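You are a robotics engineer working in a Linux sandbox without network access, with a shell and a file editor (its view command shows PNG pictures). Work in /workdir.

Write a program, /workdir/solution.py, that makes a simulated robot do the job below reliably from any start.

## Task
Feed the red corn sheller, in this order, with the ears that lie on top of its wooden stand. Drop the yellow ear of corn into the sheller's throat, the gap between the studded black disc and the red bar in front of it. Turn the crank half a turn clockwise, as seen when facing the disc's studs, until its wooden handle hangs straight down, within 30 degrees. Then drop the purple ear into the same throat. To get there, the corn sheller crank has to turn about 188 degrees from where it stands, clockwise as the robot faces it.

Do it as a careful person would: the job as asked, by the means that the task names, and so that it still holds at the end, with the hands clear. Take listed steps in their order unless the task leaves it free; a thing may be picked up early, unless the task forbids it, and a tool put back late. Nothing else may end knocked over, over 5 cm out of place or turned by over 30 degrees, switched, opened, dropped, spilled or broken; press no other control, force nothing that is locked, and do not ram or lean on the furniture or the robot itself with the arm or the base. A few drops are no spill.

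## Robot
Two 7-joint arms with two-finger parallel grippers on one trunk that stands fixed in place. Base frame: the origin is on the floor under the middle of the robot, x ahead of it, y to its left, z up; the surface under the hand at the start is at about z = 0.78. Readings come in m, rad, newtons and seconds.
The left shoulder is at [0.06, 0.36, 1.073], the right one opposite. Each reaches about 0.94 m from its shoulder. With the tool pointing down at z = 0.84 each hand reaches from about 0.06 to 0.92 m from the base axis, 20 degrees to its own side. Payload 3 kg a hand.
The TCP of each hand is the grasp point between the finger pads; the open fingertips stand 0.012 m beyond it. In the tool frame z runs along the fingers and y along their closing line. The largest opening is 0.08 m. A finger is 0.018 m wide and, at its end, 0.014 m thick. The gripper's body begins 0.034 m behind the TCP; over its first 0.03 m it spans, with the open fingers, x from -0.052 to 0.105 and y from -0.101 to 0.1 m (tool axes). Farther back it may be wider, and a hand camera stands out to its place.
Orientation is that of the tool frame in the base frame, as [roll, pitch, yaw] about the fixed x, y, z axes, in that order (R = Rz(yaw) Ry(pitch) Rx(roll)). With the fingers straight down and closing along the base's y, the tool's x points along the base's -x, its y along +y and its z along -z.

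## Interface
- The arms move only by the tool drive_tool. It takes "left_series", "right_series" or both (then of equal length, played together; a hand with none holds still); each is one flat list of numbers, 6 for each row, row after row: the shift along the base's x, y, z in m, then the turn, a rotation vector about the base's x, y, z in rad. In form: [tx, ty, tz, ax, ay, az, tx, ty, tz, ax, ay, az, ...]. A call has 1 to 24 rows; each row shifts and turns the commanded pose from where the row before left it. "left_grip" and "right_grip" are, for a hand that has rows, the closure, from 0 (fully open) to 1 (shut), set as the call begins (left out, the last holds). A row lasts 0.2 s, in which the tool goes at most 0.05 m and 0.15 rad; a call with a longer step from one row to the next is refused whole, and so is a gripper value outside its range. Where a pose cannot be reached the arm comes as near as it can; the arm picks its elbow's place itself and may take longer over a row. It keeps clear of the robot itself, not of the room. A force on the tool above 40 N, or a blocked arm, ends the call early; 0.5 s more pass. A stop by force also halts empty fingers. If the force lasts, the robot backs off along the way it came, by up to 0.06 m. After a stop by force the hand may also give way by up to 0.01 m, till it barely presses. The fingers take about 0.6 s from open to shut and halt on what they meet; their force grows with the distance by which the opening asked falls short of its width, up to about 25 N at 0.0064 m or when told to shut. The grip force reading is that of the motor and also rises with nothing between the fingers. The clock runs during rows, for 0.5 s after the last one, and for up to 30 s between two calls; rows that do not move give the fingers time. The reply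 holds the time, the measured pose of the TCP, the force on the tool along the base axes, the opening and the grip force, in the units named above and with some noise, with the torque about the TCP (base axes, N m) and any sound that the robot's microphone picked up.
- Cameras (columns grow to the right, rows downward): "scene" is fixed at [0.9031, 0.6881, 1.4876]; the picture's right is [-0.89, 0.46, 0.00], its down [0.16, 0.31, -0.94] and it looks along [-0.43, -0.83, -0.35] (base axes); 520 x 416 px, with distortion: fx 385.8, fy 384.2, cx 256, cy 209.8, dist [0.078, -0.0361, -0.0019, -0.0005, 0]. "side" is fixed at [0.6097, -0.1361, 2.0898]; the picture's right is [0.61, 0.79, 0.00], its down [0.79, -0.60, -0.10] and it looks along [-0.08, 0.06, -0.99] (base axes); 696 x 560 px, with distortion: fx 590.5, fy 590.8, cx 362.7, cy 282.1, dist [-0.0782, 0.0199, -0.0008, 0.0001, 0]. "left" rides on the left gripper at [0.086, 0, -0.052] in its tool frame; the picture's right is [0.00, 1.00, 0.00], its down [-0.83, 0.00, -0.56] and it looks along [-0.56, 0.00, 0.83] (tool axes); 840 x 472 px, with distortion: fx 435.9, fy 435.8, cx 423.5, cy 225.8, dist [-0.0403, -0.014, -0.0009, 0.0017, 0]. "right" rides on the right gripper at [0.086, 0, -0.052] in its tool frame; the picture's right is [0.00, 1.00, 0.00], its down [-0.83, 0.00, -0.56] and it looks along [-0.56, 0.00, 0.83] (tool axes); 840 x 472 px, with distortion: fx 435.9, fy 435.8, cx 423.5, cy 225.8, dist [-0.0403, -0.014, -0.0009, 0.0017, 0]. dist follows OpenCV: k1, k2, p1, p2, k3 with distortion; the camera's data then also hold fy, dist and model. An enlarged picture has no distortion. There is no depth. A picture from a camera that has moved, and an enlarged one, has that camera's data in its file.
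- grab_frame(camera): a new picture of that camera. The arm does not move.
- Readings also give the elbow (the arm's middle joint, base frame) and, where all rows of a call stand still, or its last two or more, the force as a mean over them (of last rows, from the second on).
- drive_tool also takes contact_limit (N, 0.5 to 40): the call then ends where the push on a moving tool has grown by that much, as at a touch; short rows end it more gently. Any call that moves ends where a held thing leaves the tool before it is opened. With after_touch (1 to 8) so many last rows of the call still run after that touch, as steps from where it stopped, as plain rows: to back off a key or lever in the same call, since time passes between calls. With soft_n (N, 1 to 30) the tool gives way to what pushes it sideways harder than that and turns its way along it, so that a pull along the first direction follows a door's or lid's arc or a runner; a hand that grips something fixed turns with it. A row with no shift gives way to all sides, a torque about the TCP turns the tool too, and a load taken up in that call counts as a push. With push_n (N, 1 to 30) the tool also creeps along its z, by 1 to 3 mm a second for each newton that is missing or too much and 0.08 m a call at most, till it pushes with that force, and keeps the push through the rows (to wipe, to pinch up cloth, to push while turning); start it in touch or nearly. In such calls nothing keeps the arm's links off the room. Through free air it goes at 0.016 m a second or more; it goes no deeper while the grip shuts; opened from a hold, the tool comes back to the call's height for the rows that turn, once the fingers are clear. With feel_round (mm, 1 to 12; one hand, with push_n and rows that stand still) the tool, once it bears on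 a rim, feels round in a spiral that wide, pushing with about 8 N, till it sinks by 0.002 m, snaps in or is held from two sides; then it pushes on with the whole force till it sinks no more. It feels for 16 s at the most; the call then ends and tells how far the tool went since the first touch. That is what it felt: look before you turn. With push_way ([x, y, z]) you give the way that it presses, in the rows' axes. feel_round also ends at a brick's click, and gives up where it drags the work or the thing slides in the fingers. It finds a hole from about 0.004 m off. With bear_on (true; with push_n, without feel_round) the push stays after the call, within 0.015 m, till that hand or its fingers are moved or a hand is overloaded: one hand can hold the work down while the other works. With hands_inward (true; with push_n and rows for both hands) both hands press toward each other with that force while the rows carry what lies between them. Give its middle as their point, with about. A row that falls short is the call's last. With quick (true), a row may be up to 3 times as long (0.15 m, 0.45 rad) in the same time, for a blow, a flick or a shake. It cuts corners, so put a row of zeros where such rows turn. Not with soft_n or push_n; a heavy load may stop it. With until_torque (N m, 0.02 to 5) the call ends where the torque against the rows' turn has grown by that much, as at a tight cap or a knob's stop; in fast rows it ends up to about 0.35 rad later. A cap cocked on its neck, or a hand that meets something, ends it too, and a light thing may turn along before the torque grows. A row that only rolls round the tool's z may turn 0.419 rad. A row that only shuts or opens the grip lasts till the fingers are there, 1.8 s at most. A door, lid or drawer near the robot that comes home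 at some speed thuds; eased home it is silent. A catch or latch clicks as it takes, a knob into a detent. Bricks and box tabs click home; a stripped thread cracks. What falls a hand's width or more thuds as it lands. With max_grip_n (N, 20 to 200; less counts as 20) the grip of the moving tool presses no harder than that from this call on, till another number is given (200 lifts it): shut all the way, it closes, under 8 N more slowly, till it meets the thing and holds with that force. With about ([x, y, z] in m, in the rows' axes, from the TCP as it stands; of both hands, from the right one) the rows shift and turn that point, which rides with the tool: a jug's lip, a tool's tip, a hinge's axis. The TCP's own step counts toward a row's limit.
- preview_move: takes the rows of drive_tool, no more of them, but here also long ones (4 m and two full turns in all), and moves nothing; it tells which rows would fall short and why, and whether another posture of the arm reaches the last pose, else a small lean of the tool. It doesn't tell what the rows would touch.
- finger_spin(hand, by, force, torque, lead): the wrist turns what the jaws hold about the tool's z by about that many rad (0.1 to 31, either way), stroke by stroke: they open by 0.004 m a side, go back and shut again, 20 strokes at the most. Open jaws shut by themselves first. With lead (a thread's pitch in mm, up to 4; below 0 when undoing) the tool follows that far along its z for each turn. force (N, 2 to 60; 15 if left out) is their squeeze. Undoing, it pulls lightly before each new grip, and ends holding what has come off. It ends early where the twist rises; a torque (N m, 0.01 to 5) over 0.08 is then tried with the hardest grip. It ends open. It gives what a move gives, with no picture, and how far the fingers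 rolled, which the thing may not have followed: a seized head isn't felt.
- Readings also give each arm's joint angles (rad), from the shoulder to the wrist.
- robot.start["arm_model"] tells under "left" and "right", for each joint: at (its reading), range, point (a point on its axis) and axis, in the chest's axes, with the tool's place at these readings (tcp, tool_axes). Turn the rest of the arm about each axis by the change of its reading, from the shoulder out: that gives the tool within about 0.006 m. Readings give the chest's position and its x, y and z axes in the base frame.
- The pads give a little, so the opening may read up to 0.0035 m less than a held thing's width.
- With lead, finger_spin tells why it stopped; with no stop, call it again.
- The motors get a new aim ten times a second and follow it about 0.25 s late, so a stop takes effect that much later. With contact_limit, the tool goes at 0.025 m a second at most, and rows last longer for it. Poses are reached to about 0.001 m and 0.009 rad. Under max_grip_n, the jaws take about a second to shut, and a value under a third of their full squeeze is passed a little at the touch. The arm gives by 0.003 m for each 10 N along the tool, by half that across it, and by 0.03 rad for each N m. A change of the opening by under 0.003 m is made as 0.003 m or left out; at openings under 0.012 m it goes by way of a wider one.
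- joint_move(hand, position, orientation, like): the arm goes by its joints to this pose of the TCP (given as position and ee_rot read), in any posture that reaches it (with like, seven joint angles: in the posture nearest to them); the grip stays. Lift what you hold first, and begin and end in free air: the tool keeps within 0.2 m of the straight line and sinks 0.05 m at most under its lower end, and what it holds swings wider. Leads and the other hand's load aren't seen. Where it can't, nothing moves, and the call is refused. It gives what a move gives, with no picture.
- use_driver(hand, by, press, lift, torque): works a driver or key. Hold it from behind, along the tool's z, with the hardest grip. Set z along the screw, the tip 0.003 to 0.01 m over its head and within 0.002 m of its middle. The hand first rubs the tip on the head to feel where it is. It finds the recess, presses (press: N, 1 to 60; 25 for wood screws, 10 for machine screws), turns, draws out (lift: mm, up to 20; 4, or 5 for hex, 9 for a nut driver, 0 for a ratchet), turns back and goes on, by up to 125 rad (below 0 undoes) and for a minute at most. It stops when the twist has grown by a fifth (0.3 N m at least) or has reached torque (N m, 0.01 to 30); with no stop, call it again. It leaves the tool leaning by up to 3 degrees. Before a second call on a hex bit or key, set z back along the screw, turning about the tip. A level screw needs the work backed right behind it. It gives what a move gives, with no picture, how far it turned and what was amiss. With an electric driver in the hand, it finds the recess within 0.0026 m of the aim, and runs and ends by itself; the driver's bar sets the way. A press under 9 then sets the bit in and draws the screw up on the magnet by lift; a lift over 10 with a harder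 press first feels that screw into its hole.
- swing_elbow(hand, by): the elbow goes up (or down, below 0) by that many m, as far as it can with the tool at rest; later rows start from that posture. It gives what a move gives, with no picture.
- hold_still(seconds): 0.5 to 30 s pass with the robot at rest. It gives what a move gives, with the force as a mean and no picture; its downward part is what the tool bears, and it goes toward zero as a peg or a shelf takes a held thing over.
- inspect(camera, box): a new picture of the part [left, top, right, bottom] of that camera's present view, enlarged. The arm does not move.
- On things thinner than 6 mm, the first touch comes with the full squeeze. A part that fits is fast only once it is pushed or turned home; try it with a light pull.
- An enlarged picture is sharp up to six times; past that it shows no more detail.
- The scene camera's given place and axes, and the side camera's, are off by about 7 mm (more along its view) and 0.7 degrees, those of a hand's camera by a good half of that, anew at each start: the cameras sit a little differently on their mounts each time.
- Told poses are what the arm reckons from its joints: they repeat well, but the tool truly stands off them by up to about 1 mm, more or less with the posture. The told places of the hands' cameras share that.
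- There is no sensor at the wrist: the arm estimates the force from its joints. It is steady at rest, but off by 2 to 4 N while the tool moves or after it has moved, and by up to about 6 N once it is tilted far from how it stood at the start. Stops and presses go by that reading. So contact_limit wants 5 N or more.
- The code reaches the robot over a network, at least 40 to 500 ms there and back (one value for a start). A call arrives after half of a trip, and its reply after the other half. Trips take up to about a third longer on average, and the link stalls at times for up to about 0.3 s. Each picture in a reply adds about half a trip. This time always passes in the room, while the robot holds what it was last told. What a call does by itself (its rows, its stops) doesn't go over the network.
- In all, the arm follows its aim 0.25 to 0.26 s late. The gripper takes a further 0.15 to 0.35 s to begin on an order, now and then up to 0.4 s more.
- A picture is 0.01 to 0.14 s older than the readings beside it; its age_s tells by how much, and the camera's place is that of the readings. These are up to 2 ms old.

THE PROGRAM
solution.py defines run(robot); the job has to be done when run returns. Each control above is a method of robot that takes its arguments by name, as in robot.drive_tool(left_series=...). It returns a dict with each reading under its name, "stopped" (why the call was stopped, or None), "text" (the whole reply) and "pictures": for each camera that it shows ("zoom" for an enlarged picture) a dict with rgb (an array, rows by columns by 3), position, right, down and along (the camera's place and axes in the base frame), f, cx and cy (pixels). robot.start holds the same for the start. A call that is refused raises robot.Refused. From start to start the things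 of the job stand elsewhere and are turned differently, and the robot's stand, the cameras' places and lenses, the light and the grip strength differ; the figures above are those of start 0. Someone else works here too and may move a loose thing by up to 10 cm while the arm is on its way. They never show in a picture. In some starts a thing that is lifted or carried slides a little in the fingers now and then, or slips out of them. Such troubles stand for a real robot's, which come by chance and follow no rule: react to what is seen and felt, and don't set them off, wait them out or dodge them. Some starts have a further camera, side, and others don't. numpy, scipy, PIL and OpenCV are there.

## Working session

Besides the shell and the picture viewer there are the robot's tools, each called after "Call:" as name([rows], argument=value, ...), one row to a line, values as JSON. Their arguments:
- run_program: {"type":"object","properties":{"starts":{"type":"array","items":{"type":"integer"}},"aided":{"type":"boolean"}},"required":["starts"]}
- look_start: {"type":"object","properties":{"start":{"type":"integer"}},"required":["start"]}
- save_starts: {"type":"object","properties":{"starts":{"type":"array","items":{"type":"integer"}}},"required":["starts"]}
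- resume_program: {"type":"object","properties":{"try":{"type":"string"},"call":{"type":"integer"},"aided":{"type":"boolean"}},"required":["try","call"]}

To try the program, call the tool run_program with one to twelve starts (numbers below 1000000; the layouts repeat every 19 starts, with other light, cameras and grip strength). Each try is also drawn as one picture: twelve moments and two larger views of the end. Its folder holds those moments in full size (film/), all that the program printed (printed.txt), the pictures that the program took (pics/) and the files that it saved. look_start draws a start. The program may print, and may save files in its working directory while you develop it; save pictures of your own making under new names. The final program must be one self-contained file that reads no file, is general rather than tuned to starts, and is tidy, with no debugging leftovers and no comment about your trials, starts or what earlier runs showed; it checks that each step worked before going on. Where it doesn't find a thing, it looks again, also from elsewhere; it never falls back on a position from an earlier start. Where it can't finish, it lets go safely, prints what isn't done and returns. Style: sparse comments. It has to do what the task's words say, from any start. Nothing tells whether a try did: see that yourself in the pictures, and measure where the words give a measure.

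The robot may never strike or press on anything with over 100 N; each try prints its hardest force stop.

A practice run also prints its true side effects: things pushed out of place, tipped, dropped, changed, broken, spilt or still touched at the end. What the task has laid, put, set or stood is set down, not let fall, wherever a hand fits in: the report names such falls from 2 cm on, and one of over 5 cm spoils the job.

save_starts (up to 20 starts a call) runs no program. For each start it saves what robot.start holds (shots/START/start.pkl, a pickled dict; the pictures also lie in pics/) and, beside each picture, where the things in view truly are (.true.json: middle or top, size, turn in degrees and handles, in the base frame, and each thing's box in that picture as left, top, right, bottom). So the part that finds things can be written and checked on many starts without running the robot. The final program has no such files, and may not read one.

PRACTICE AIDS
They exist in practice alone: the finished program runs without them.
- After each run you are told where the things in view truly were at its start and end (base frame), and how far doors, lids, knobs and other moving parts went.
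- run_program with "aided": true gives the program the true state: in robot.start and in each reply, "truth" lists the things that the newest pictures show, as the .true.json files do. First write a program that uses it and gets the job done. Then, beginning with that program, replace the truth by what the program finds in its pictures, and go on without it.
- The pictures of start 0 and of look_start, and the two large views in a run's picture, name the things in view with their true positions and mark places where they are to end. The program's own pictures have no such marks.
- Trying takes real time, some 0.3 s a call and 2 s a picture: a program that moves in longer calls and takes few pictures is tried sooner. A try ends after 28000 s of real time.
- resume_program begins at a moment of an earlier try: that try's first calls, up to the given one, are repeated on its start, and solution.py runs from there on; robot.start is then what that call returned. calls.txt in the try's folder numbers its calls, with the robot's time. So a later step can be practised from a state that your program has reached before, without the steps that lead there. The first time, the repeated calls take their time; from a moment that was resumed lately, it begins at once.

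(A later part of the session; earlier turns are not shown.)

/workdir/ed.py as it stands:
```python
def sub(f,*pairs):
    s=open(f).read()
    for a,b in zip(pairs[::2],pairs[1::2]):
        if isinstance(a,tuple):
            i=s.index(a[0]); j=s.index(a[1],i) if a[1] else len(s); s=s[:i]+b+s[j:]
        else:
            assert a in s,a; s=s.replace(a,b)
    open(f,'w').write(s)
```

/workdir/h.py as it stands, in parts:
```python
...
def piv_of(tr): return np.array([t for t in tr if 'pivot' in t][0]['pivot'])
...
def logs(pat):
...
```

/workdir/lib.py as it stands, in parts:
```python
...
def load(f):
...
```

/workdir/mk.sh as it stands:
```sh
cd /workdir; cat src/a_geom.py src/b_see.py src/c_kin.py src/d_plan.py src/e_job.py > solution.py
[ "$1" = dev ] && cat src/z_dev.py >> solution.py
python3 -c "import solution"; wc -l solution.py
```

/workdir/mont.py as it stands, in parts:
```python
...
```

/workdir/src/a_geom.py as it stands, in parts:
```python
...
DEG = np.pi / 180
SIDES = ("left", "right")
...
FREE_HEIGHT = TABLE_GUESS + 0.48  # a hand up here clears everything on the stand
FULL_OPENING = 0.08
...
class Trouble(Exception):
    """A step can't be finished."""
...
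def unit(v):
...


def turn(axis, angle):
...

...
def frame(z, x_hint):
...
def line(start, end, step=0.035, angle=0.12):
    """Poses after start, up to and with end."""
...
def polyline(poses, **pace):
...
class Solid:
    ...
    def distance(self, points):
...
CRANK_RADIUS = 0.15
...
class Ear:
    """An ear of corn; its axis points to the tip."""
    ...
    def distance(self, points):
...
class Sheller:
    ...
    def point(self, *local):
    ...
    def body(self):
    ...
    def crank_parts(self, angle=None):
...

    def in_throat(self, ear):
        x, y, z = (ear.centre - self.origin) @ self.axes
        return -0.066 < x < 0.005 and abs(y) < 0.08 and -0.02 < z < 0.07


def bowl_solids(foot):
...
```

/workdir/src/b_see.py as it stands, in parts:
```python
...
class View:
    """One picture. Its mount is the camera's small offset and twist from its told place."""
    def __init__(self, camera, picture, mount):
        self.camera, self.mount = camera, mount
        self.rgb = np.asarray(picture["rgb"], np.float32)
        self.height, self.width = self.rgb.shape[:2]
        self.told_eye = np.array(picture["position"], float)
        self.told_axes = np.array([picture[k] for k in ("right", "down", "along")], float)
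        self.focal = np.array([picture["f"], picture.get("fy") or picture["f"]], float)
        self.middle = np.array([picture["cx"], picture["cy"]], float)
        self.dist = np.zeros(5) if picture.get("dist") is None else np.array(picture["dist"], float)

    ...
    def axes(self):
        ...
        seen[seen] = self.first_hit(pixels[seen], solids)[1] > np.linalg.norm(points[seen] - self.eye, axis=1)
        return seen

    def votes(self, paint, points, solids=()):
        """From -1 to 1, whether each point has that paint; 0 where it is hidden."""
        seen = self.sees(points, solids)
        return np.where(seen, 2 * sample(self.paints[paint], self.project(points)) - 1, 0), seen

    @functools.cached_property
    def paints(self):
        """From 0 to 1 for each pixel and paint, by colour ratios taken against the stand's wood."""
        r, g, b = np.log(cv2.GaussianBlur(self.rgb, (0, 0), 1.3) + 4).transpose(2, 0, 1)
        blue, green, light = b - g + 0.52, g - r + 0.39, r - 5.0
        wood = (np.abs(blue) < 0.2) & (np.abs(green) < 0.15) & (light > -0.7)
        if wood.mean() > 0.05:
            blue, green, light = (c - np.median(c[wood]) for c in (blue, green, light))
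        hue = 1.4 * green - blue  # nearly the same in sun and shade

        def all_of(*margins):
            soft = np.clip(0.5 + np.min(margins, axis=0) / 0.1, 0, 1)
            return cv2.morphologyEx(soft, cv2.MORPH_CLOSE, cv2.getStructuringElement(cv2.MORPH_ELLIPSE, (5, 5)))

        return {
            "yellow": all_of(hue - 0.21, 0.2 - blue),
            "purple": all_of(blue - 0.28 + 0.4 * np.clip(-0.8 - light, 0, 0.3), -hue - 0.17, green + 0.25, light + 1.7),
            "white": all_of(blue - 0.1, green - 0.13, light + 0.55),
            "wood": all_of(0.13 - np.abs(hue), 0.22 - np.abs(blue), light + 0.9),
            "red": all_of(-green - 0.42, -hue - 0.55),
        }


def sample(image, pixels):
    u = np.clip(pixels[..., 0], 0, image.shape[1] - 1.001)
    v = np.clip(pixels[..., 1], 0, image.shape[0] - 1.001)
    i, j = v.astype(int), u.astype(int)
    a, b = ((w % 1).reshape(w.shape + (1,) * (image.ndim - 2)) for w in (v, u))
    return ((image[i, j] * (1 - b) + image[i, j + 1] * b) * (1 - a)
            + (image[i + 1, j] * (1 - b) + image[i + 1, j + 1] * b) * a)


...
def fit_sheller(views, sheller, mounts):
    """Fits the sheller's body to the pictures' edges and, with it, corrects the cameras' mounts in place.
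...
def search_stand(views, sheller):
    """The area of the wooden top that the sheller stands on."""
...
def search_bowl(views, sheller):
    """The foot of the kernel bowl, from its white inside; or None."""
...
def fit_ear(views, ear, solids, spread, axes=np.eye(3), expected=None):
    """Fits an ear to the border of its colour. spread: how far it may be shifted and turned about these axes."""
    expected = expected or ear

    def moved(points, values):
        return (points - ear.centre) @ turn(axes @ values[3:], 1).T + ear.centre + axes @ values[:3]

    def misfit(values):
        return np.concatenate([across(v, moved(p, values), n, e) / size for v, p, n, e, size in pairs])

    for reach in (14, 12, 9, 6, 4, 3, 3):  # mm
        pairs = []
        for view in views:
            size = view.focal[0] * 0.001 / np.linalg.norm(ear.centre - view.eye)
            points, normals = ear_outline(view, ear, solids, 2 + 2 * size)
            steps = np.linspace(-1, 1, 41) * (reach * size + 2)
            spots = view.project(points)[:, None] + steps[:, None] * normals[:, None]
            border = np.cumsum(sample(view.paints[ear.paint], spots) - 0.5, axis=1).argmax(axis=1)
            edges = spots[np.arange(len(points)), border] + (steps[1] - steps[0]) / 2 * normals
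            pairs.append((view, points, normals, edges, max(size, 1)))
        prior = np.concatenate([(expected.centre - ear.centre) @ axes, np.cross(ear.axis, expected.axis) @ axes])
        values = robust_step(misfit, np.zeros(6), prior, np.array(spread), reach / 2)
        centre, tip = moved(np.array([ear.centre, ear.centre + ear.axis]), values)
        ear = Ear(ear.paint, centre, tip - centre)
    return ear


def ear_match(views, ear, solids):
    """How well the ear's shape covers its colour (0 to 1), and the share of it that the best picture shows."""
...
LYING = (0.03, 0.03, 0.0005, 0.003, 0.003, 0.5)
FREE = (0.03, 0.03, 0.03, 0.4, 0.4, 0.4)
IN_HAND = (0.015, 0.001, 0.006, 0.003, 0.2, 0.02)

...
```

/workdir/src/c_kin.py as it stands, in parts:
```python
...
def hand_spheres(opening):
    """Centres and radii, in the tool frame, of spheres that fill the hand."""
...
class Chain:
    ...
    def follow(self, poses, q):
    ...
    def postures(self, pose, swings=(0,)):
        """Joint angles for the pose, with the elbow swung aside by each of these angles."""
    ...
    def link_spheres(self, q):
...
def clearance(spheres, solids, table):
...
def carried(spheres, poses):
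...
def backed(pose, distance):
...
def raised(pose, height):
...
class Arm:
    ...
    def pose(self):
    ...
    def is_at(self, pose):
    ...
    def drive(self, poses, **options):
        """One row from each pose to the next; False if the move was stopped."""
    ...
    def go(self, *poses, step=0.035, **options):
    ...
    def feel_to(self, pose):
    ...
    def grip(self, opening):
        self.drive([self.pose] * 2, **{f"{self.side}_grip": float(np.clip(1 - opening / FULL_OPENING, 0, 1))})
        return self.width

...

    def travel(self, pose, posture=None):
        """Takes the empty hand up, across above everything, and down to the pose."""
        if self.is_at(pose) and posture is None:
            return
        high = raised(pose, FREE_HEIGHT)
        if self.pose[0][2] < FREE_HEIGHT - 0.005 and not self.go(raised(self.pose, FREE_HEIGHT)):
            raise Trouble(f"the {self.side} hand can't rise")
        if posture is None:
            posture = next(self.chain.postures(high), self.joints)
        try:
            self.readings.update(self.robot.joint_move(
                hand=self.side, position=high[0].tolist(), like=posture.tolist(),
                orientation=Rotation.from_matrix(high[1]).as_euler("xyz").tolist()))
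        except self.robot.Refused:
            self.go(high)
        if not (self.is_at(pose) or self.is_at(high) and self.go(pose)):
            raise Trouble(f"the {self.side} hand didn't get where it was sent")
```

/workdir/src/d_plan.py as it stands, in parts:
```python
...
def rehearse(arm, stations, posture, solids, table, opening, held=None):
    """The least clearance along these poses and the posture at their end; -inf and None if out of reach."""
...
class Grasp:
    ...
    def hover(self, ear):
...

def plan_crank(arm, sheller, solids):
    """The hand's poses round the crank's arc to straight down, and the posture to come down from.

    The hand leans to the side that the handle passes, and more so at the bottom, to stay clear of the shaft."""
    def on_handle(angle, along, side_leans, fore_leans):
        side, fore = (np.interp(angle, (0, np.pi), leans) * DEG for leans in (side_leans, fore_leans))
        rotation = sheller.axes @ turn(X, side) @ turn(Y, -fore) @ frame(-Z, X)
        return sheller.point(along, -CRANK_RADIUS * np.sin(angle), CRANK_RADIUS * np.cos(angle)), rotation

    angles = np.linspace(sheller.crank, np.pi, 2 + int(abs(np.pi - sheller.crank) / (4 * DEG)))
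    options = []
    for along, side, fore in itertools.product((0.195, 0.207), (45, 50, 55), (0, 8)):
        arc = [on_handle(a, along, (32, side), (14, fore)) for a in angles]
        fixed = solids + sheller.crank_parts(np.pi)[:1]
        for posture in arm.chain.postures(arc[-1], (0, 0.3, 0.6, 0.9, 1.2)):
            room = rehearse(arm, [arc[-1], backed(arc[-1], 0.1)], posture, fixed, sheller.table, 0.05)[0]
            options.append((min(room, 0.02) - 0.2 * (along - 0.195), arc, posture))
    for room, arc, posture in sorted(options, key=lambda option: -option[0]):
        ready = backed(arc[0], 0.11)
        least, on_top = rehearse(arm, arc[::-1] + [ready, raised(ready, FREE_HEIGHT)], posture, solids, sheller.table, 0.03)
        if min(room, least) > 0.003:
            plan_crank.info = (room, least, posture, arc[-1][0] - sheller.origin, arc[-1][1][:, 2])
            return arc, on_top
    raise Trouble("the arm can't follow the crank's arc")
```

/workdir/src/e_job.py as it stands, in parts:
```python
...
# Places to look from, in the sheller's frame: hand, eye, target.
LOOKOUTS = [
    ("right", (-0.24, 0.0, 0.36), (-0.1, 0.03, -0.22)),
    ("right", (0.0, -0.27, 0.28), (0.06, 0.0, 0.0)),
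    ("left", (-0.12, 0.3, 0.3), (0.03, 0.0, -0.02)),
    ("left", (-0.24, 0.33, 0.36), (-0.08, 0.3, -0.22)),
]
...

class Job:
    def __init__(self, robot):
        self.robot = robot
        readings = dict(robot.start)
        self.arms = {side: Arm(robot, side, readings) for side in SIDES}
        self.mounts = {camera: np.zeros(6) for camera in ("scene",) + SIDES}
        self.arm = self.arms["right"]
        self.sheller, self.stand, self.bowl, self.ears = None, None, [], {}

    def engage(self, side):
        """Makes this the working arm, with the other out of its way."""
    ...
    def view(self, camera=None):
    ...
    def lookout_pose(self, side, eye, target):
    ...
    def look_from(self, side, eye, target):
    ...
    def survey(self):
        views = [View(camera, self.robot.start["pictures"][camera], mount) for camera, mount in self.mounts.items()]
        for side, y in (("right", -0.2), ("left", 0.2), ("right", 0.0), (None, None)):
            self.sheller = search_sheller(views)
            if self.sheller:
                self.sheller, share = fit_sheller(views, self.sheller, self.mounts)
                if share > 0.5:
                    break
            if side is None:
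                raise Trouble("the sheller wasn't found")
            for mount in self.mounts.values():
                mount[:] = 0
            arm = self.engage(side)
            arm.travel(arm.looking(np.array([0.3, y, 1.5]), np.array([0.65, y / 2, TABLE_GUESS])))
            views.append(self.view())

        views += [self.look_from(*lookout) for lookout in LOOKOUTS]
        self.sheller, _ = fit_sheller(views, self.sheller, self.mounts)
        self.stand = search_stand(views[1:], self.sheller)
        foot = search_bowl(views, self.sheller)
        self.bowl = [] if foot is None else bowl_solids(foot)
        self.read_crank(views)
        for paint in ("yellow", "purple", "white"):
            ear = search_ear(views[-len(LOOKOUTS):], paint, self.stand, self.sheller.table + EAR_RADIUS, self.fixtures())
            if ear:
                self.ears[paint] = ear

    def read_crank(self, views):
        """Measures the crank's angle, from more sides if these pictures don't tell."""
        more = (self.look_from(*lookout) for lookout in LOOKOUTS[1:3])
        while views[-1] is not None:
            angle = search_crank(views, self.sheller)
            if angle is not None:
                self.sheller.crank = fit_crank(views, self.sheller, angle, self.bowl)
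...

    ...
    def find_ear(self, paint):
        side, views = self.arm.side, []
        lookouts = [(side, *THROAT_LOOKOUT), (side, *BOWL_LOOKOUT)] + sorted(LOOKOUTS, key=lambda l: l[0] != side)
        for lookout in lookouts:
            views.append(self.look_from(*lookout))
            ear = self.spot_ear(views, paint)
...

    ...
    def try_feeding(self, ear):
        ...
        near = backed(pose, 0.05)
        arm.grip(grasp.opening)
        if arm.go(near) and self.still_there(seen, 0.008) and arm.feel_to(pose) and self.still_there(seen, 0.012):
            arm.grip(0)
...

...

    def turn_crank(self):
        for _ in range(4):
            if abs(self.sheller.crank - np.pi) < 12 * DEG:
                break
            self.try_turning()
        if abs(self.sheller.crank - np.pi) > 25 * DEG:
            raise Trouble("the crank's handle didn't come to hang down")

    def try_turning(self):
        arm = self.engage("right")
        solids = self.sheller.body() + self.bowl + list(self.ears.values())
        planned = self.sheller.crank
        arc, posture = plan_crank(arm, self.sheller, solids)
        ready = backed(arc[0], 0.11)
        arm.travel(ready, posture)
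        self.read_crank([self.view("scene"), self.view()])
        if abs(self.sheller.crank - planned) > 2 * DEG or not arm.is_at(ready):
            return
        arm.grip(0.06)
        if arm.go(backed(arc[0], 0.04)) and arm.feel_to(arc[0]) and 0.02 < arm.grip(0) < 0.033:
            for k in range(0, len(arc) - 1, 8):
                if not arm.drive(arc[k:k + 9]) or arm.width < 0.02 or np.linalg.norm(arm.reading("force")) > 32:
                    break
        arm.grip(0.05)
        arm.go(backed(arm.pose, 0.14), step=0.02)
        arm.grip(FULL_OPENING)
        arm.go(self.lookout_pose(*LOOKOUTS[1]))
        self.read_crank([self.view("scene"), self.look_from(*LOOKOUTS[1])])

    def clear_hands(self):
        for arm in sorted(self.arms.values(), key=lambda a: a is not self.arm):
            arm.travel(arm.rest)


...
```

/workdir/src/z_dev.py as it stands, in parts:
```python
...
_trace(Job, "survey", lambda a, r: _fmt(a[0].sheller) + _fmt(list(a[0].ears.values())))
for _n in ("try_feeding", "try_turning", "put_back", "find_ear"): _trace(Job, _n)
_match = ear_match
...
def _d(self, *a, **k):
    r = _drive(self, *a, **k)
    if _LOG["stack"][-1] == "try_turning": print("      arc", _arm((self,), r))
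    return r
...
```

```bash
cd /workdir && python3 - <<'EOF'
from ed import sub
sub('src/a_geom.py','''    def in_throat(''','''    def swung(self, pose, angle):
        """The pose, turned about the shaft."""
        spin = turn(self.axes[:, 0], angle)
        return spin @ (pose[0] - self.origin) + self.origin, spin @ pose[1]

    def arc(self, pose, start, end):
        return [self.swung(pose, a) for a in np.linspace(start, end, 2 + int(abs(end - start) / (4 * DEG)))]

    def angle_of(self, point):
        _, y, z = (point - self.origin) @ self.axes
        return np.pi / 2 + np.arctan2(-z, -y)

    def in_throat(''')
sub('src/d_plan.py',('def plan_crank',None),'''def plan_crank(arm, sheller, solids):
    """Strokes that bring the handle straight down, and the posture to come down from.

    In a stroke the hand turns with the crank, so that the handle can't roll between the pads. Each is its
    end angle and the hand's pose for a crank angle of 0. The hand leans toward the side that the handle passes."""
    def strokes_for(along, side_leans, fore_leans):
        for end in np.linspace(sheller.crank, np.pi, 2 + int(abs(np.pi - sheller.crank) / (50 * DEG)))[1:]:
            side, fore = (np.interp(end / DEG, (40, 180), leans) * DEG for leans in (side_leans, fore_leans))
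            rotation = sheller.axes @ turn(X, side - end) @ turn(Y, -fore) @ frame(-Z, X)
            yield end, (sheller.point(along, 0, CRANK_RADIUS), rotation)

    best, most_room = None, 0.003
    for along, top, fore, bottom in itertools.product((0.195, 0.183), (62, 78), (0, 8), (45, 50, 55)):
        strokes = list(strokes_for(along, (top, bottom), (14, fore)))
        starts = [sheller.crank] + [end for end, _ in strokes]
        poses = [pose for start, (end, grip) in zip(starts, strokes) for pose in sheller.arc(grip, start, end)]
        ready = backed(poses[0], 0.11)
        backward = poses[::-1] + [ready, raised(ready, FREE_HEIGHT)]
        by_lever = clearance(carried(hand_spheres(0.05), [grip for _, grip in strokes]), sheller.crank_parts(0)[:1], 0)
        for posture in arm.chain.postures(poses[-1], (0.6, 0.3, 0.9)):
            room, on_top = rehearse(arm, backward, posture, solids, sheller.table, 0.05)
            if min(room, by_lever) > most_room:
                best, most_room = (strokes, on_top), min(room, by_lever)
                plan_crank.info = (along, top, fore, bottom, room, by_lever, posture)
            if most_room > 0.015:
                return best
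    if best is None:
        raise Trouble("the arm can't follow the crank's arc")
    return best
''')
sub('src/c_kin.py','''        if self.pose[0][2] < FREE_HEIGHT - 0.005 and not self.go(raised(self.pose, FREE_HEIGHT)):
            raise Trouble(f"the {self.side} hand can't rise")
''','''        self.rise()
''','''    def travel(''','''    def rise(self):
        """Straight up, or drawing in toward the shoulder where that is out of reach."""
        position, rotation = raised(self.pose, FREE_HEIGHT)
        if not self.chain.follow(line(self.pose, (position, rotation)), self.joints):
            position += 0.12 * unit((self.chain.points[0] - position) * (1, 1, 0))
        if self.pose[0][2] < FREE_HEIGHT - 0.02 and not self.go((position, rotation)):
            raise Trouble(f"the {self.side} hand can't rise")

    def travel(''')
sub('src/b_see.py',
'''        self.dist = np.zeros''','''        self.filled_paints = {}
        self.dist = np.zeros''',
'''    @functools.cached_property
''','''    def filled(self, ear):
        """The ear's paint, with the holes closed that glints and cracks leave at its distance."""
        gap = 0.006 * self.focal[0] / max(np.linalg.norm(ear.centre - self.eye) - 0.03, 0.05)
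        key = ear.paint, 4 * int(gap / 4) + 1
        if key not in self.filled_paints:
            paint = cv2.morphologyEx(self.paints[ear.paint], cv2.MORPH_OPEN, disc(key[1] // 5 | 1))
            self.filled_paints[key] = cv2.morphologyEx(paint, cv2.MORPH_CLOSE, disc(key[1]))
        return self.filled_paints[key]

    @functools.cached_property
''',
'cv2.getStructuringElement(cv2.MORPH_ELLIPSE, (5, 5))','disc(5)',
'def sample(','''def disc(size):
    return cv2.getStructuringElement(cv2.MORPH_ELLIPSE, (size, size))


def sample(''',
'sample(view.paints[ear.paint]','sample(view.filled(ear)',
'all_of(hue - 0.21, 0.2 - blue)','all_of(np.maximum(hue - 0.21, -blue - 0.55), 0.25 - blue, green + 0.65, light + 1.8)',
'IN_HAND = (0.015, 0.001, 0.006, 0.003, 0.2, 0.02)','IN_HAND = (0.01, 0.001, 0.002, 0.003, 0.05, 0.01)')
sub('src/e_job.py',
('LOOKOUTS = [','class Job'),'''THROAT = "right", (-0.12, 0.0, 0.31), (-0.02, 0.0, 0.0)
BOWL = "right", (-0.34, 0.0, 0.24), (-0.07, 0.0, -0.2)
RIGHT_FRONT = "right", (-0.24, 0.0, 0.36), (-0.1, 0.03, -0.22)
RIGHT_SIDE = "right", (0.0, -0.27, 0.3), (0.06, 0.0, 0.0)
LEFT_SIDE = "left", (-0.12, 0.3, 0.3), (0.03, 0.0, -0.02)
LEFT_FRONT = "left", (-0.24, 0.33, 0.36), (-0.08, 0.3, -0.22)


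''',
'''        views += [self.look_from(*lookout) for lookout in LOOKOUTS]
        self.sheller, _ = fit_sheller(views, self.sheller, self.mounts)
        self.stand = search_stand(views[1:], self.sheller)
        foot = search_bowl(views, self.sheller)''','''        close = [self.look_from(*lookout) for lookout in (RIGHT_FRONT, RIGHT_SIDE, LEFT_SIDE, LEFT_FRONT)]
        self.sheller, _ = fit_sheller(views + close, self.sheller, self.mounts)
        views = [view for view in views + close if view.camera in SIDES]
        self.stand = search_stand(views, self.sheller)
        foot = search_bowl(views, self.sheller)''',
'views[-len(LOOKOUTS):]','close',
'for lookout in LOOKOUTS[1:3])','for lookout in (THROAT, LEFT_SIDE))',
('        side, views = self.arm.side, []','            views.append(self.look_from'),'''        views = []
        for lookout in (THROAT, RIGHT_FRONT, BOWL, LEFT_FRONT, LEFT_SIDE, RIGHT_SIDE):
''',
('    def turn_crank','    def clear_hands'),'''    def turn_crank(self):
        for attempts_left in range(3, -1, -1):
            self.read_crank([self.look_from(*RIGHT_SIDE)])
            if abs(self.sheller.crank - np.pi) < (10 if attempts_left else 25) * DEG:
                return
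            if attempts_left:
                self.try_turning()
        raise Trouble("the crank's handle didn't come to hang down")

    def try_turning(self):
        arm, sheller = self.engage("right"), self.sheller
        strokes, posture = plan_crank(arm, sheller, sheller.body() + self.bowl + list(self.ears.values()))
        first = sheller.swung(strokes[0][1], sheller.crank)
        arm.travel(backed(first, 0.11), posture)
        if arm.go(backed(first, 0.045)) and arm.feel_to(first):
            for end, grip in strokes:
                if not self.stroke(end, grip):
                    break
        arm.go(backed(arm.pose, 0.14), step=0.02)
        arm.grip(FULL_OPENING)
        arm.go(self.lookout_pose(*RIGHT_SIDE))

    def stroke(self, end, grip):
        """Takes the handle, turns the crank to the end angle and lets go; False if that went wrong."""
        arm, arc = self.arm, self.sheller.arc(grip, self.sheller.crank, end)
        done = (arm.is_at(arc[0]) or arm.go(arc[0])) and 0.02 < arm.grip(0) < 0.033 and arm.drive(arc) and arm.width > 0.02
        self.sheller.crank = self.sheller.angle_of(arm.pose[0])
        arm.grip(0.05)
        return done

''',
'''            arm.grip(grasp.opening)
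        if arm.pose''','''            arm.grip(grasp.opening if arm.pose[0][2] < hover[0][2] else FULL_OPENING)
        if arm.pose''')
sub('src/c_kin.py','''        self.drive([self.pose] * 2, **{f"{self.side}_grip": float(np.clip(1 - opening / FULL_OPENING, 0, 1))})
''','''        if abs(self.width - opening) > 0.001:
            self.drive([self.pose] * 2, **{f"{self.side}_grip": float(np.clip(1 - opening / FULL_OPENING, 0, 1))})
''')
sub('src/z_dev.py','"try_turning": print','"stroke": print','"try_turning", "put_back"','"try_turning", "turn_crank", "stroke", "put_back"')
EOF
python3 t11.py c | grep -A1 -E "^(0|1|2|4|6|16) "
cat > t15.py <<'EOF'
from h import *
for n,i,d,L in logs(sys.argv[1]):
    if d['tag'].endswith(('in_hand','still_there')):
        v=View(d['cam'],d,L['mounts'][d['cam']]); p,R=d['pose']
        T=min([t for t in d['truth'] if 'ear' in t['name']],key=lambda t:np.linalg.norm(t['centre']-p))
        ax=turn(Z,T['yaw']*DEG)@X
        e=max((Ear(c,T['centre'],ax) for c in ('yellow','purple')),key=lambda e:ear_match([v],e,[])[0])
        if d['tag'].endswith('in_hand'):
            r=fit_ear([v],e,[],IN_HAND,R); print(n,i,'HAND',e.paint,((r.centre-e.centre)@R*1000).round(),(np.cross(e.axis,r.axis)@R/DEG).round(),'%.2f %.2f'%ear_match([v],r,[]))
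        else:
            r=fit_ear([v],e,[],LYING); print(n,i,'    ',e.paint,((r.centre-e.centre)@R*1000).round(),(np.cross(e.axis,r.axis)@R/DEG).round(),'%.2f %.2f'%ear_match([v],r,[]))
EOF
python3 t15.py '008*'; sh mk.sh dev
```

```text
0 [ 0.6  -0.18  1.  ]
    crank 0.195 62 0 50 0.019 0.014 [-0.535  1.234  0.936  1.337  0.007  0.852 -3.219] [-0.31  0.52  0.77  1.09 -0.2   1.33 -2.76] 3.7
1 [ 0.6  -0.08  1.  ]
    crank 0.195 62 0 50 0.016 0.014 [-0.375  1.294  0.965  1.261 -0.056  0.772 -3.101] [-0.04  0.65  0.71  0.86 -0.3   1.4  -2.63] 3.7
2 [ 0.6  -0.13  1.  ]
    crank 0.195 62 0 50 0.019 0.014 [-0.461  1.262  0.953  1.312 -0.024  0.805 -3.16 ] [-0.19  0.57  0.74  1.01 -0.25  1.35 -2.69] 3.7
--
4 [ 0.65 -0.08  1.  ]
    crank 0.183 78 0 55 0.008 0.014 [-0.331  1.622  1.32   0.899 -0.468  0.984 -3.007] [-0.28  0.91  1.24  0.8  -0.53  1.34 -2.58] 2.8
--
6 [ 0.65 -0.13  1.  ]
    crank 0.195 78 0 55 0.012 0.014 [-0.292  1.456  0.984  0.841 -0.021  1.034 -3.199] [-0.22  0.79  0.84  0.75 -0.15  1.35 -2.76] 3.1
--
16 [ 0.65 -0.18  1.  ]
    crank 0.183 62 0 55 0.011 0.014 [-0.433  1.387  0.969  1.019  0.009  1.01  -3.248] [-0.1   0.77  0.71  0.64 -0.32  1.52 -2.78] 3.5
008_start0 4      yellow [-0. -1. -0.] [-0.  0. -0.] 0.94 1.00
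008_start0 5      yellow [-0. -0.  0.] [-0.  0. -0.] 0.93 1.00
008_start0 6      yellow [ 0. -1. -0.] [-0.  0.  0.] 0.95 0.85
008_start0 7 HAND yellow [0. 0. 1.] [0. 3. 0.] 0.90 0.86
008_start1 4      yellow [-4. -0. -0.] [ 0. -0. -1.] 0.94 1.00
008_start1 5      yellow [-2. -0. -0.] [-0.  0.  1.] 0.93 1.00
008_start1 6      yellow [-3. -3. -0.] [0. 0. 2.] 0.89 0.88
008_start1 7 HAND yellow [-0. -0. -3.] [-0.  5.  0.] 0.93 0.89
008_start2 4      yellow [ 2. -0. -0.] [0. 0. 1.] 0.91 1.00
008_start2 5      yellow [ 2. -0.  0.] [-0.  0.  1.] 0.84 1.00
008_start2 6      yellow [ 2. -1.  0.] [-0.  0.  1.] 0.92 0.76
008_start2 7 HAND yellow [3. 0. 1.] [0. 1. 0.] 0.95 0.77
008_start2 13      purple [-1. -1.  0.] [ 0. -0.  0.] 0.91 1.00
008_start2 14      purple [-0. -1.  0.] [-0. -0.  1.] 0.85 1.00
008_start2 15      purple [-1. -1.  1.] [-0. -0.  0.] 0.82 0.76
008_start2 16 HAND purple [-0.  0. -1.] [-0. -3.  0.] 0.89 0.73
008_start3 4      yellow [ 2. -1. -0.] [-0. -0.  2.] 0.95 1.00
008_start3 5      yellow [ 2. -1. -0.] [-0. -0.  1.] 0.95 0.99
008_start3 6      yellow [ 2. -2. -0.] [0. 0. 2.] 0.96 0.71
008_start3 7 HAND yellow [ 3. -0. -1.] [0. 3. 0.] 0.92 0.73
008_start3 13      purple [-3. -1.  0.] [-0.  0.  0.] 0.91 1.00
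008_start3 14      purple [-3. -1.  0.] [0. 0. 1.] 0.86 1.00
008_start3 15      purple [-2. -2. -0.] [0. 0. 2.] 0.91 0.79
008_start3 16 HAND purple [-1.  1. -1.] [0. 2. 0.] 0.83 0.80
008_start4 4      yellow [-0. -0. -0.] [-0.  0. -1.] 0.96 1.00
008_start4 5      yellow [-1.  0. -0.] [-0.  0. -1.] 0.95 1.00
008_start4 6      yellow [-2.  1. -0.] [-0.  0. -1.] 0.96 0.75
008_start4 7 HAND yellow [-2. -1. -0.] [-0.  1. -0.] 0.91 0.75
008_start5 4      yellow [ 1. -1. -0.] [ 0. -0. -0.] 0.93 1.00
008_start5 5      yellow [ 2. -2.  0.] [-0. -0.  1.] 0.88 1.00
008_start5 6      yellow [ 2. -3.  0.] [ 0. -0.  2.] 0.92 0.78
008_start5 7 HAND yellow [ 3. -1. -0.] [0. 1. 1.] 0.95 0.78
1250 solution.py
```

```bash
cd /workdir && cat > t16.py <<'EOF'
from h import *
class R: pass
for s in (0,1,4,16):
    r=R(); r.start=pickle.load(open(f'shots/{s}/start.pkl','rb'))
    J=Job(r); arm=J.arms['right']
    tr=max((json.load(open(f))['things'] for f in glob.glob(f'shots/{s}/pics/*.true.json')),key=len)
    piv=piv_of(tr); sheller=Sheller(piv,0,-8*DEG); solids=sheller.body()+bowl_solids(piv+[-0.015,-0.005,-0.22])
    res=[]
    for span,along,top,f0,fore,bottom in itertools.product((50,40),(0.195,0.185),(62,78),(14,),(0,8),(47,52)):
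        strokes=[]
        for end in np.linspace(sheller.crank, np.pi, 2 + int(abs(np.pi - sheller.crank) / (span * DEG)))[1:]:
            side, fo = (np.interp(end / DEG, (40, 180), leans) * DEG for leans in ((top,bottom), (f0,fore)))
            strokes.append((end,(sheller.point(along,0,CRANK_RADIUS),sheller.axes @ turn(X, side - end) @ turn(Y, -fo) @ frame(-Z, X))))
        starts = [sheller.crank] + [end for end, _ in strokes]
        poses = [pose for start, (end, grip) in zip(starts, strokes) for pose in sheller.arc(grip, start, end)]
        ready = backed(poses[0], 0.11); back = polyline(poses[::-1] + [ready, raised(ready, FREE_HEIGHT)],step=0.015,angle=0.15)
        bl=clearance(carried(hand_spheres(0.05), [grip for _, grip in strokes]), sheller.crank_parts(0)[:1], 0)
        hc=clearance(carried(hand_spheres(0.05), back), solids, sheller.table)
        for sw in (0,0.15,0.3,0.45,0.6):
          for q in arm.chain.postures(poses[-1],(sw,)):
            Q=arm.chain.follow(back,q)
            if Q is None: continue
            lc=[clearance(arm.chain.link_spheres(x),solids,sheller.table) for x in Q]; Q=np.array(Q)
            res.append((round(min(bl,hc,min(lc)),3),span,along,top,f0,fore,bottom,sw,'lever %.3f hand %.3f links %.3f@%d'%(bl,hc,min(lc),np.argmin(lc)),'q3 %.2f minq4 %.2f minq7 %.2f'%(q[2],Q[:,3].min(),Q[:,6].min())))
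    res.sort(reverse=True); print(s,piv,len(res))
    for sp in (50,40):
        for x in [x for x in res if x[1]==sp][:5]: print('  ',x)
EOF
python3 t16.py
```

```text
0 [ 0.6  -0.18  1.  ] 160
   (np.float64(0.014), 50, 0.195, 78, 14, 0, 52, 0.6, 'lever 0.014 hand 0.020 links 0.014@7', 'q3 1.16 minq4 1.25 minq7 -3.20')
   (np.float64(0.014), 50, 0.195, 78, 14, 0, 52, 0.45, 'lever 0.014 hand 0.020 links 0.018@7', 'q3 1.08 minq4 1.26 minq7 -3.28')
   (np.float64(0.014), 50, 0.195, 78, 14, 0, 52, 0.3, 'lever 0.014 hand 0.020 links 0.022@5', 'q3 0.96 minq4 1.26 minq7 -3.39')
   (np.float64(0.014), 50, 0.195, 78, 14, 0, 52, 0.15, 'lever 0.014 hand 0.020 links 0.030@4', 'q3 0.77 minq4 1.25 minq7 -3.53')
   (np.float64(0.014), 50, 0.195, 78, 14, 0, 52, 0, 'lever 0.014 hand 0.020 links 0.038@11', 'q3 0.50 minq4 1.25 minq7 -3.61')
   (np.float64(0.014), 40, 0.195, 78, 14, 0, 52, 0.6, 'lever 0.014 hand 0.020 links 0.014@8', 'q3 1.16 minq4 1.33 minq7 -3.19')
   (np.float64(0.014), 40, 0.195, 78, 14, 0, 52, 0.45, 'lever 0.014 hand 0.020 links 0.018@7', 'q3 1.08 minq4 1.33 minq7 -3.27')
   (np.float64(0.014), 40, 0.195, 78, 14, 0, 52, 0.3, 'lever 0.014 hand 0.020 links 0.022@5', 'q3 0.96 minq4 1.33 minq7 -3.39')
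   (np.float64(0.014), 40, 0.195, 78, 14, 0, 52, 0.15, 'lever 0.014 hand 0.020 links 0.030@4', 'q3 0.77 minq4 1.32 minq7 -3.53')
   (np.float64(0.014), 40, 0.195, 78, 14, 0, 52, 0, 'lever 0.014 hand 0.020 links 0.038@0', 'q3 0.50 minq4 1.32 minq7 -3.61')
1 [ 0.6  -0.08  1.  ] 160
   (np.float64(0.014), 50, 0.195, 78, 14, 0, 52, 0.6, 'lever 0.014 hand 0.020 links 0.017@9', 'q3 1.16 minq4 1.17 minq7 -3.11')
   (np.float64(0.014), 50, 0.195, 78, 14, 0, 52, 0.45, 'lever 0.014 hand 0.020 links 0.017@8', 'q3 1.09 minq4 1.17 minq7 -3.18')
   (np.float64(0.014), 50, 0.195, 78, 14, 0, 52, 0.3, 'lever 0.014 hand 0.020 links 0.018@8', 'q3 0.99 minq4 1.17 minq7 -3.31')
   (np.float64(0.014), 50, 0.195, 78, 14, 0, 52, 0.15, 'lever 0.014 hand 0.020 links 0.024@8', 'q3 0.83 minq4 1.17 minq7 -3.48')
   (np.float64(0.014), 50, 0.195, 78, 14, 0, 52, 0, 'lever 0.014 hand 0.020 links 0.031@5', 'q3 0.58 minq4 1.17 minq7 -3.61')
   (np.float64(0.014), 40, 0.195, 78, 14, 0, 52, 0.6, 'lever 0.014 hand 0.020 links 0.017@9', 'q3 1.16 minq4 1.26 minq7 -3.10')
   (np.float64(0.014), 40, 0.195, 78, 14, 0, 52, 0.45, 'lever 0.014 hand 0.020 links 0.017@9', 'q3 1.09 minq4 1.26 minq7 -3.18')
   (np.float64(0.014), 40, 0.195, 78, 14, 0, 52, 0.3, 'lever 0.014 hand 0.020 links 0.018@8', 'q3 0.99 minq4 1.27 minq7 -3.30')
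   (np.float64(0.014), 40, 0.195, 78, 14, 0, 52, 0.15, 'lever 0.014 hand 0.020 links 0.024@8', 'q3 0.83 minq4 1.27 minq7 -3.46')
   (np.float64(0.014), 40, 0.195, 78, 14, 0, 52, 0, 'lever 0.014 hand 0.020 links 0.031@6', 'q3 0.58 minq4 1.25 minq7 -3.61')
4 [ 0.65 -0.08  1.  ] 60
   (np.float64(0.008), 50, 0.185, 78, 14, 0, 52, 0, 'lever 0.013 hand 0.020 links 0.008@4', 'q3 0.59 minq4 0.78 minq7 -3.50')
   (np.float64(0.007), 50, 0.185, 78, 14, 0, 52, 0.15, 'lever 0.013 hand 0.020 links 0.007@7', 'q3 0.82 minq4 0.79 minq7 -3.38')
   (np.float64(0.003), 50, 0.185, 78, 14, 0, 52, 0.3, 'lever 0.013 hand 0.020 links 0.003@7', 'q3 0.97 minq4 0.79 minq7 -3.26')
   (np.float64(0.001), 50, 0.185, 78, 14, 0, 52, 0.6, 'lever 0.013 hand 0.020 links 0.001@8', 'q3 1.15 minq4 0.78 minq7 -3.13')
   (np.float64(0.001), 50, 0.185, 78, 14, 0, 52, 0.45, 'lever 0.013 hand 0.020 links 0.001@8', 'q3 1.08 minq4 0.78 minq7 -3.19')
   (np.float64(0.008), 40, 0.185, 78, 14, 0, 52, 0, 'lever 0.013 hand 0.020 links 0.008@4', 'q3 0.59 minq4 0.90 minq7 -3.50')
   (np.float64(0.007), 40, 0.195, 78, 14, 0, 52, 0.3, 'lever 0.014 hand 0.020 links 0.007@7', 'q3 0.96 minq4 0.76 minq7 -3.26')
   (np.float64(0.007), 40, 0.185, 78, 14, 0, 52, 0.15, 'lever 0.013 hand 0.020 links 0.007@7', 'q3 0.82 minq4 0.91 minq7 -3.38')
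   (np.float64(0.006), 40, 0.195, 78, 14, 0, 52, 0.45, 'lever 0.014 hand 0.020 links 0.006@8', 'q3 1.07 minq4 0.76 minq7 -3.19')
   (np.float64(0.006), 40, 0.195, 78, 14, 0, 52, 0.15, 'lever 0.014 hand 0.020 links 0.006@6', 'q3 0.81 minq4 0.76 minq7 -3.36')
16 [ 0.65 -0.18  1.  ] 120
   (np.float64(0.013), 50, 0.185, 78, 14, 0, 52, 0, 'lever 0.013 hand 0.020 links 0.014@1', 'q3 0.53 minq4 0.94 minq7 -3.54')
   (np.float64(0.012), 50, 0.195, 78, 14, 0, 52, 0, 'lever 0.014 hand 0.020 links 0.012@0', 'q3 0.53 minq4 0.82 minq7 -3.51')
   (np.float64(0.01), 50, 0.185, 78, 14, 0, 47, 0, 'lever 0.010 hand 0.020 links 0.010@0', 'q3 0.52 minq4 0.94 minq7 -3.52')
   (np.float64(0.007), 50, 0.195, 78, 14, 0, 52, 0.15, 'lever 0.014 hand 0.020 links 0.007@3', 'q3 0.76 minq4 0.82 minq7 -3.42')
   (np.float64(0.007), 50, 0.195, 78, 14, 0, 47, 0, 'lever 0.013 hand 0.028 links 0.007@0', 'q3 0.52 minq4 0.82 minq7 -3.49')
   (np.float64(0.013), 40, 0.185, 78, 14, 0, 52, 0, 'lever 0.013 hand 0.020 links 0.015@1', 'q3 0.53 minq4 1.01 minq7 -3.54')
   (np.float64(0.013), 40, 0.185, 62, 14, 0, 52, 0, 'lever 0.013 hand 0.020 links 0.015@1', 'q3 0.53 minq4 0.84 minq7 -3.51')
   (np.float64(0.011), 40, 0.195, 78, 14, 0, 52, 0, 'lever 0.014 hand 0.020 links 0.011@0', 'q3 0.53 minq4 0.89 minq7 -3.51')
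   (np.float64(0.011), 40, 0.195, 62, 14, 0, 52, 0, 'lever 0.014 hand 0.020 links 0.011@0', 'q3 0.53 minq4 0.68 minq7 -3.48')
   (np.float64(0.01), 40, 0.185, 78, 14, 0, 47, 0, 'lever 0.010 hand 0.020 links 0.010@0', 'q3 0.52 minq4 1.02 minq7 -3.52')
```

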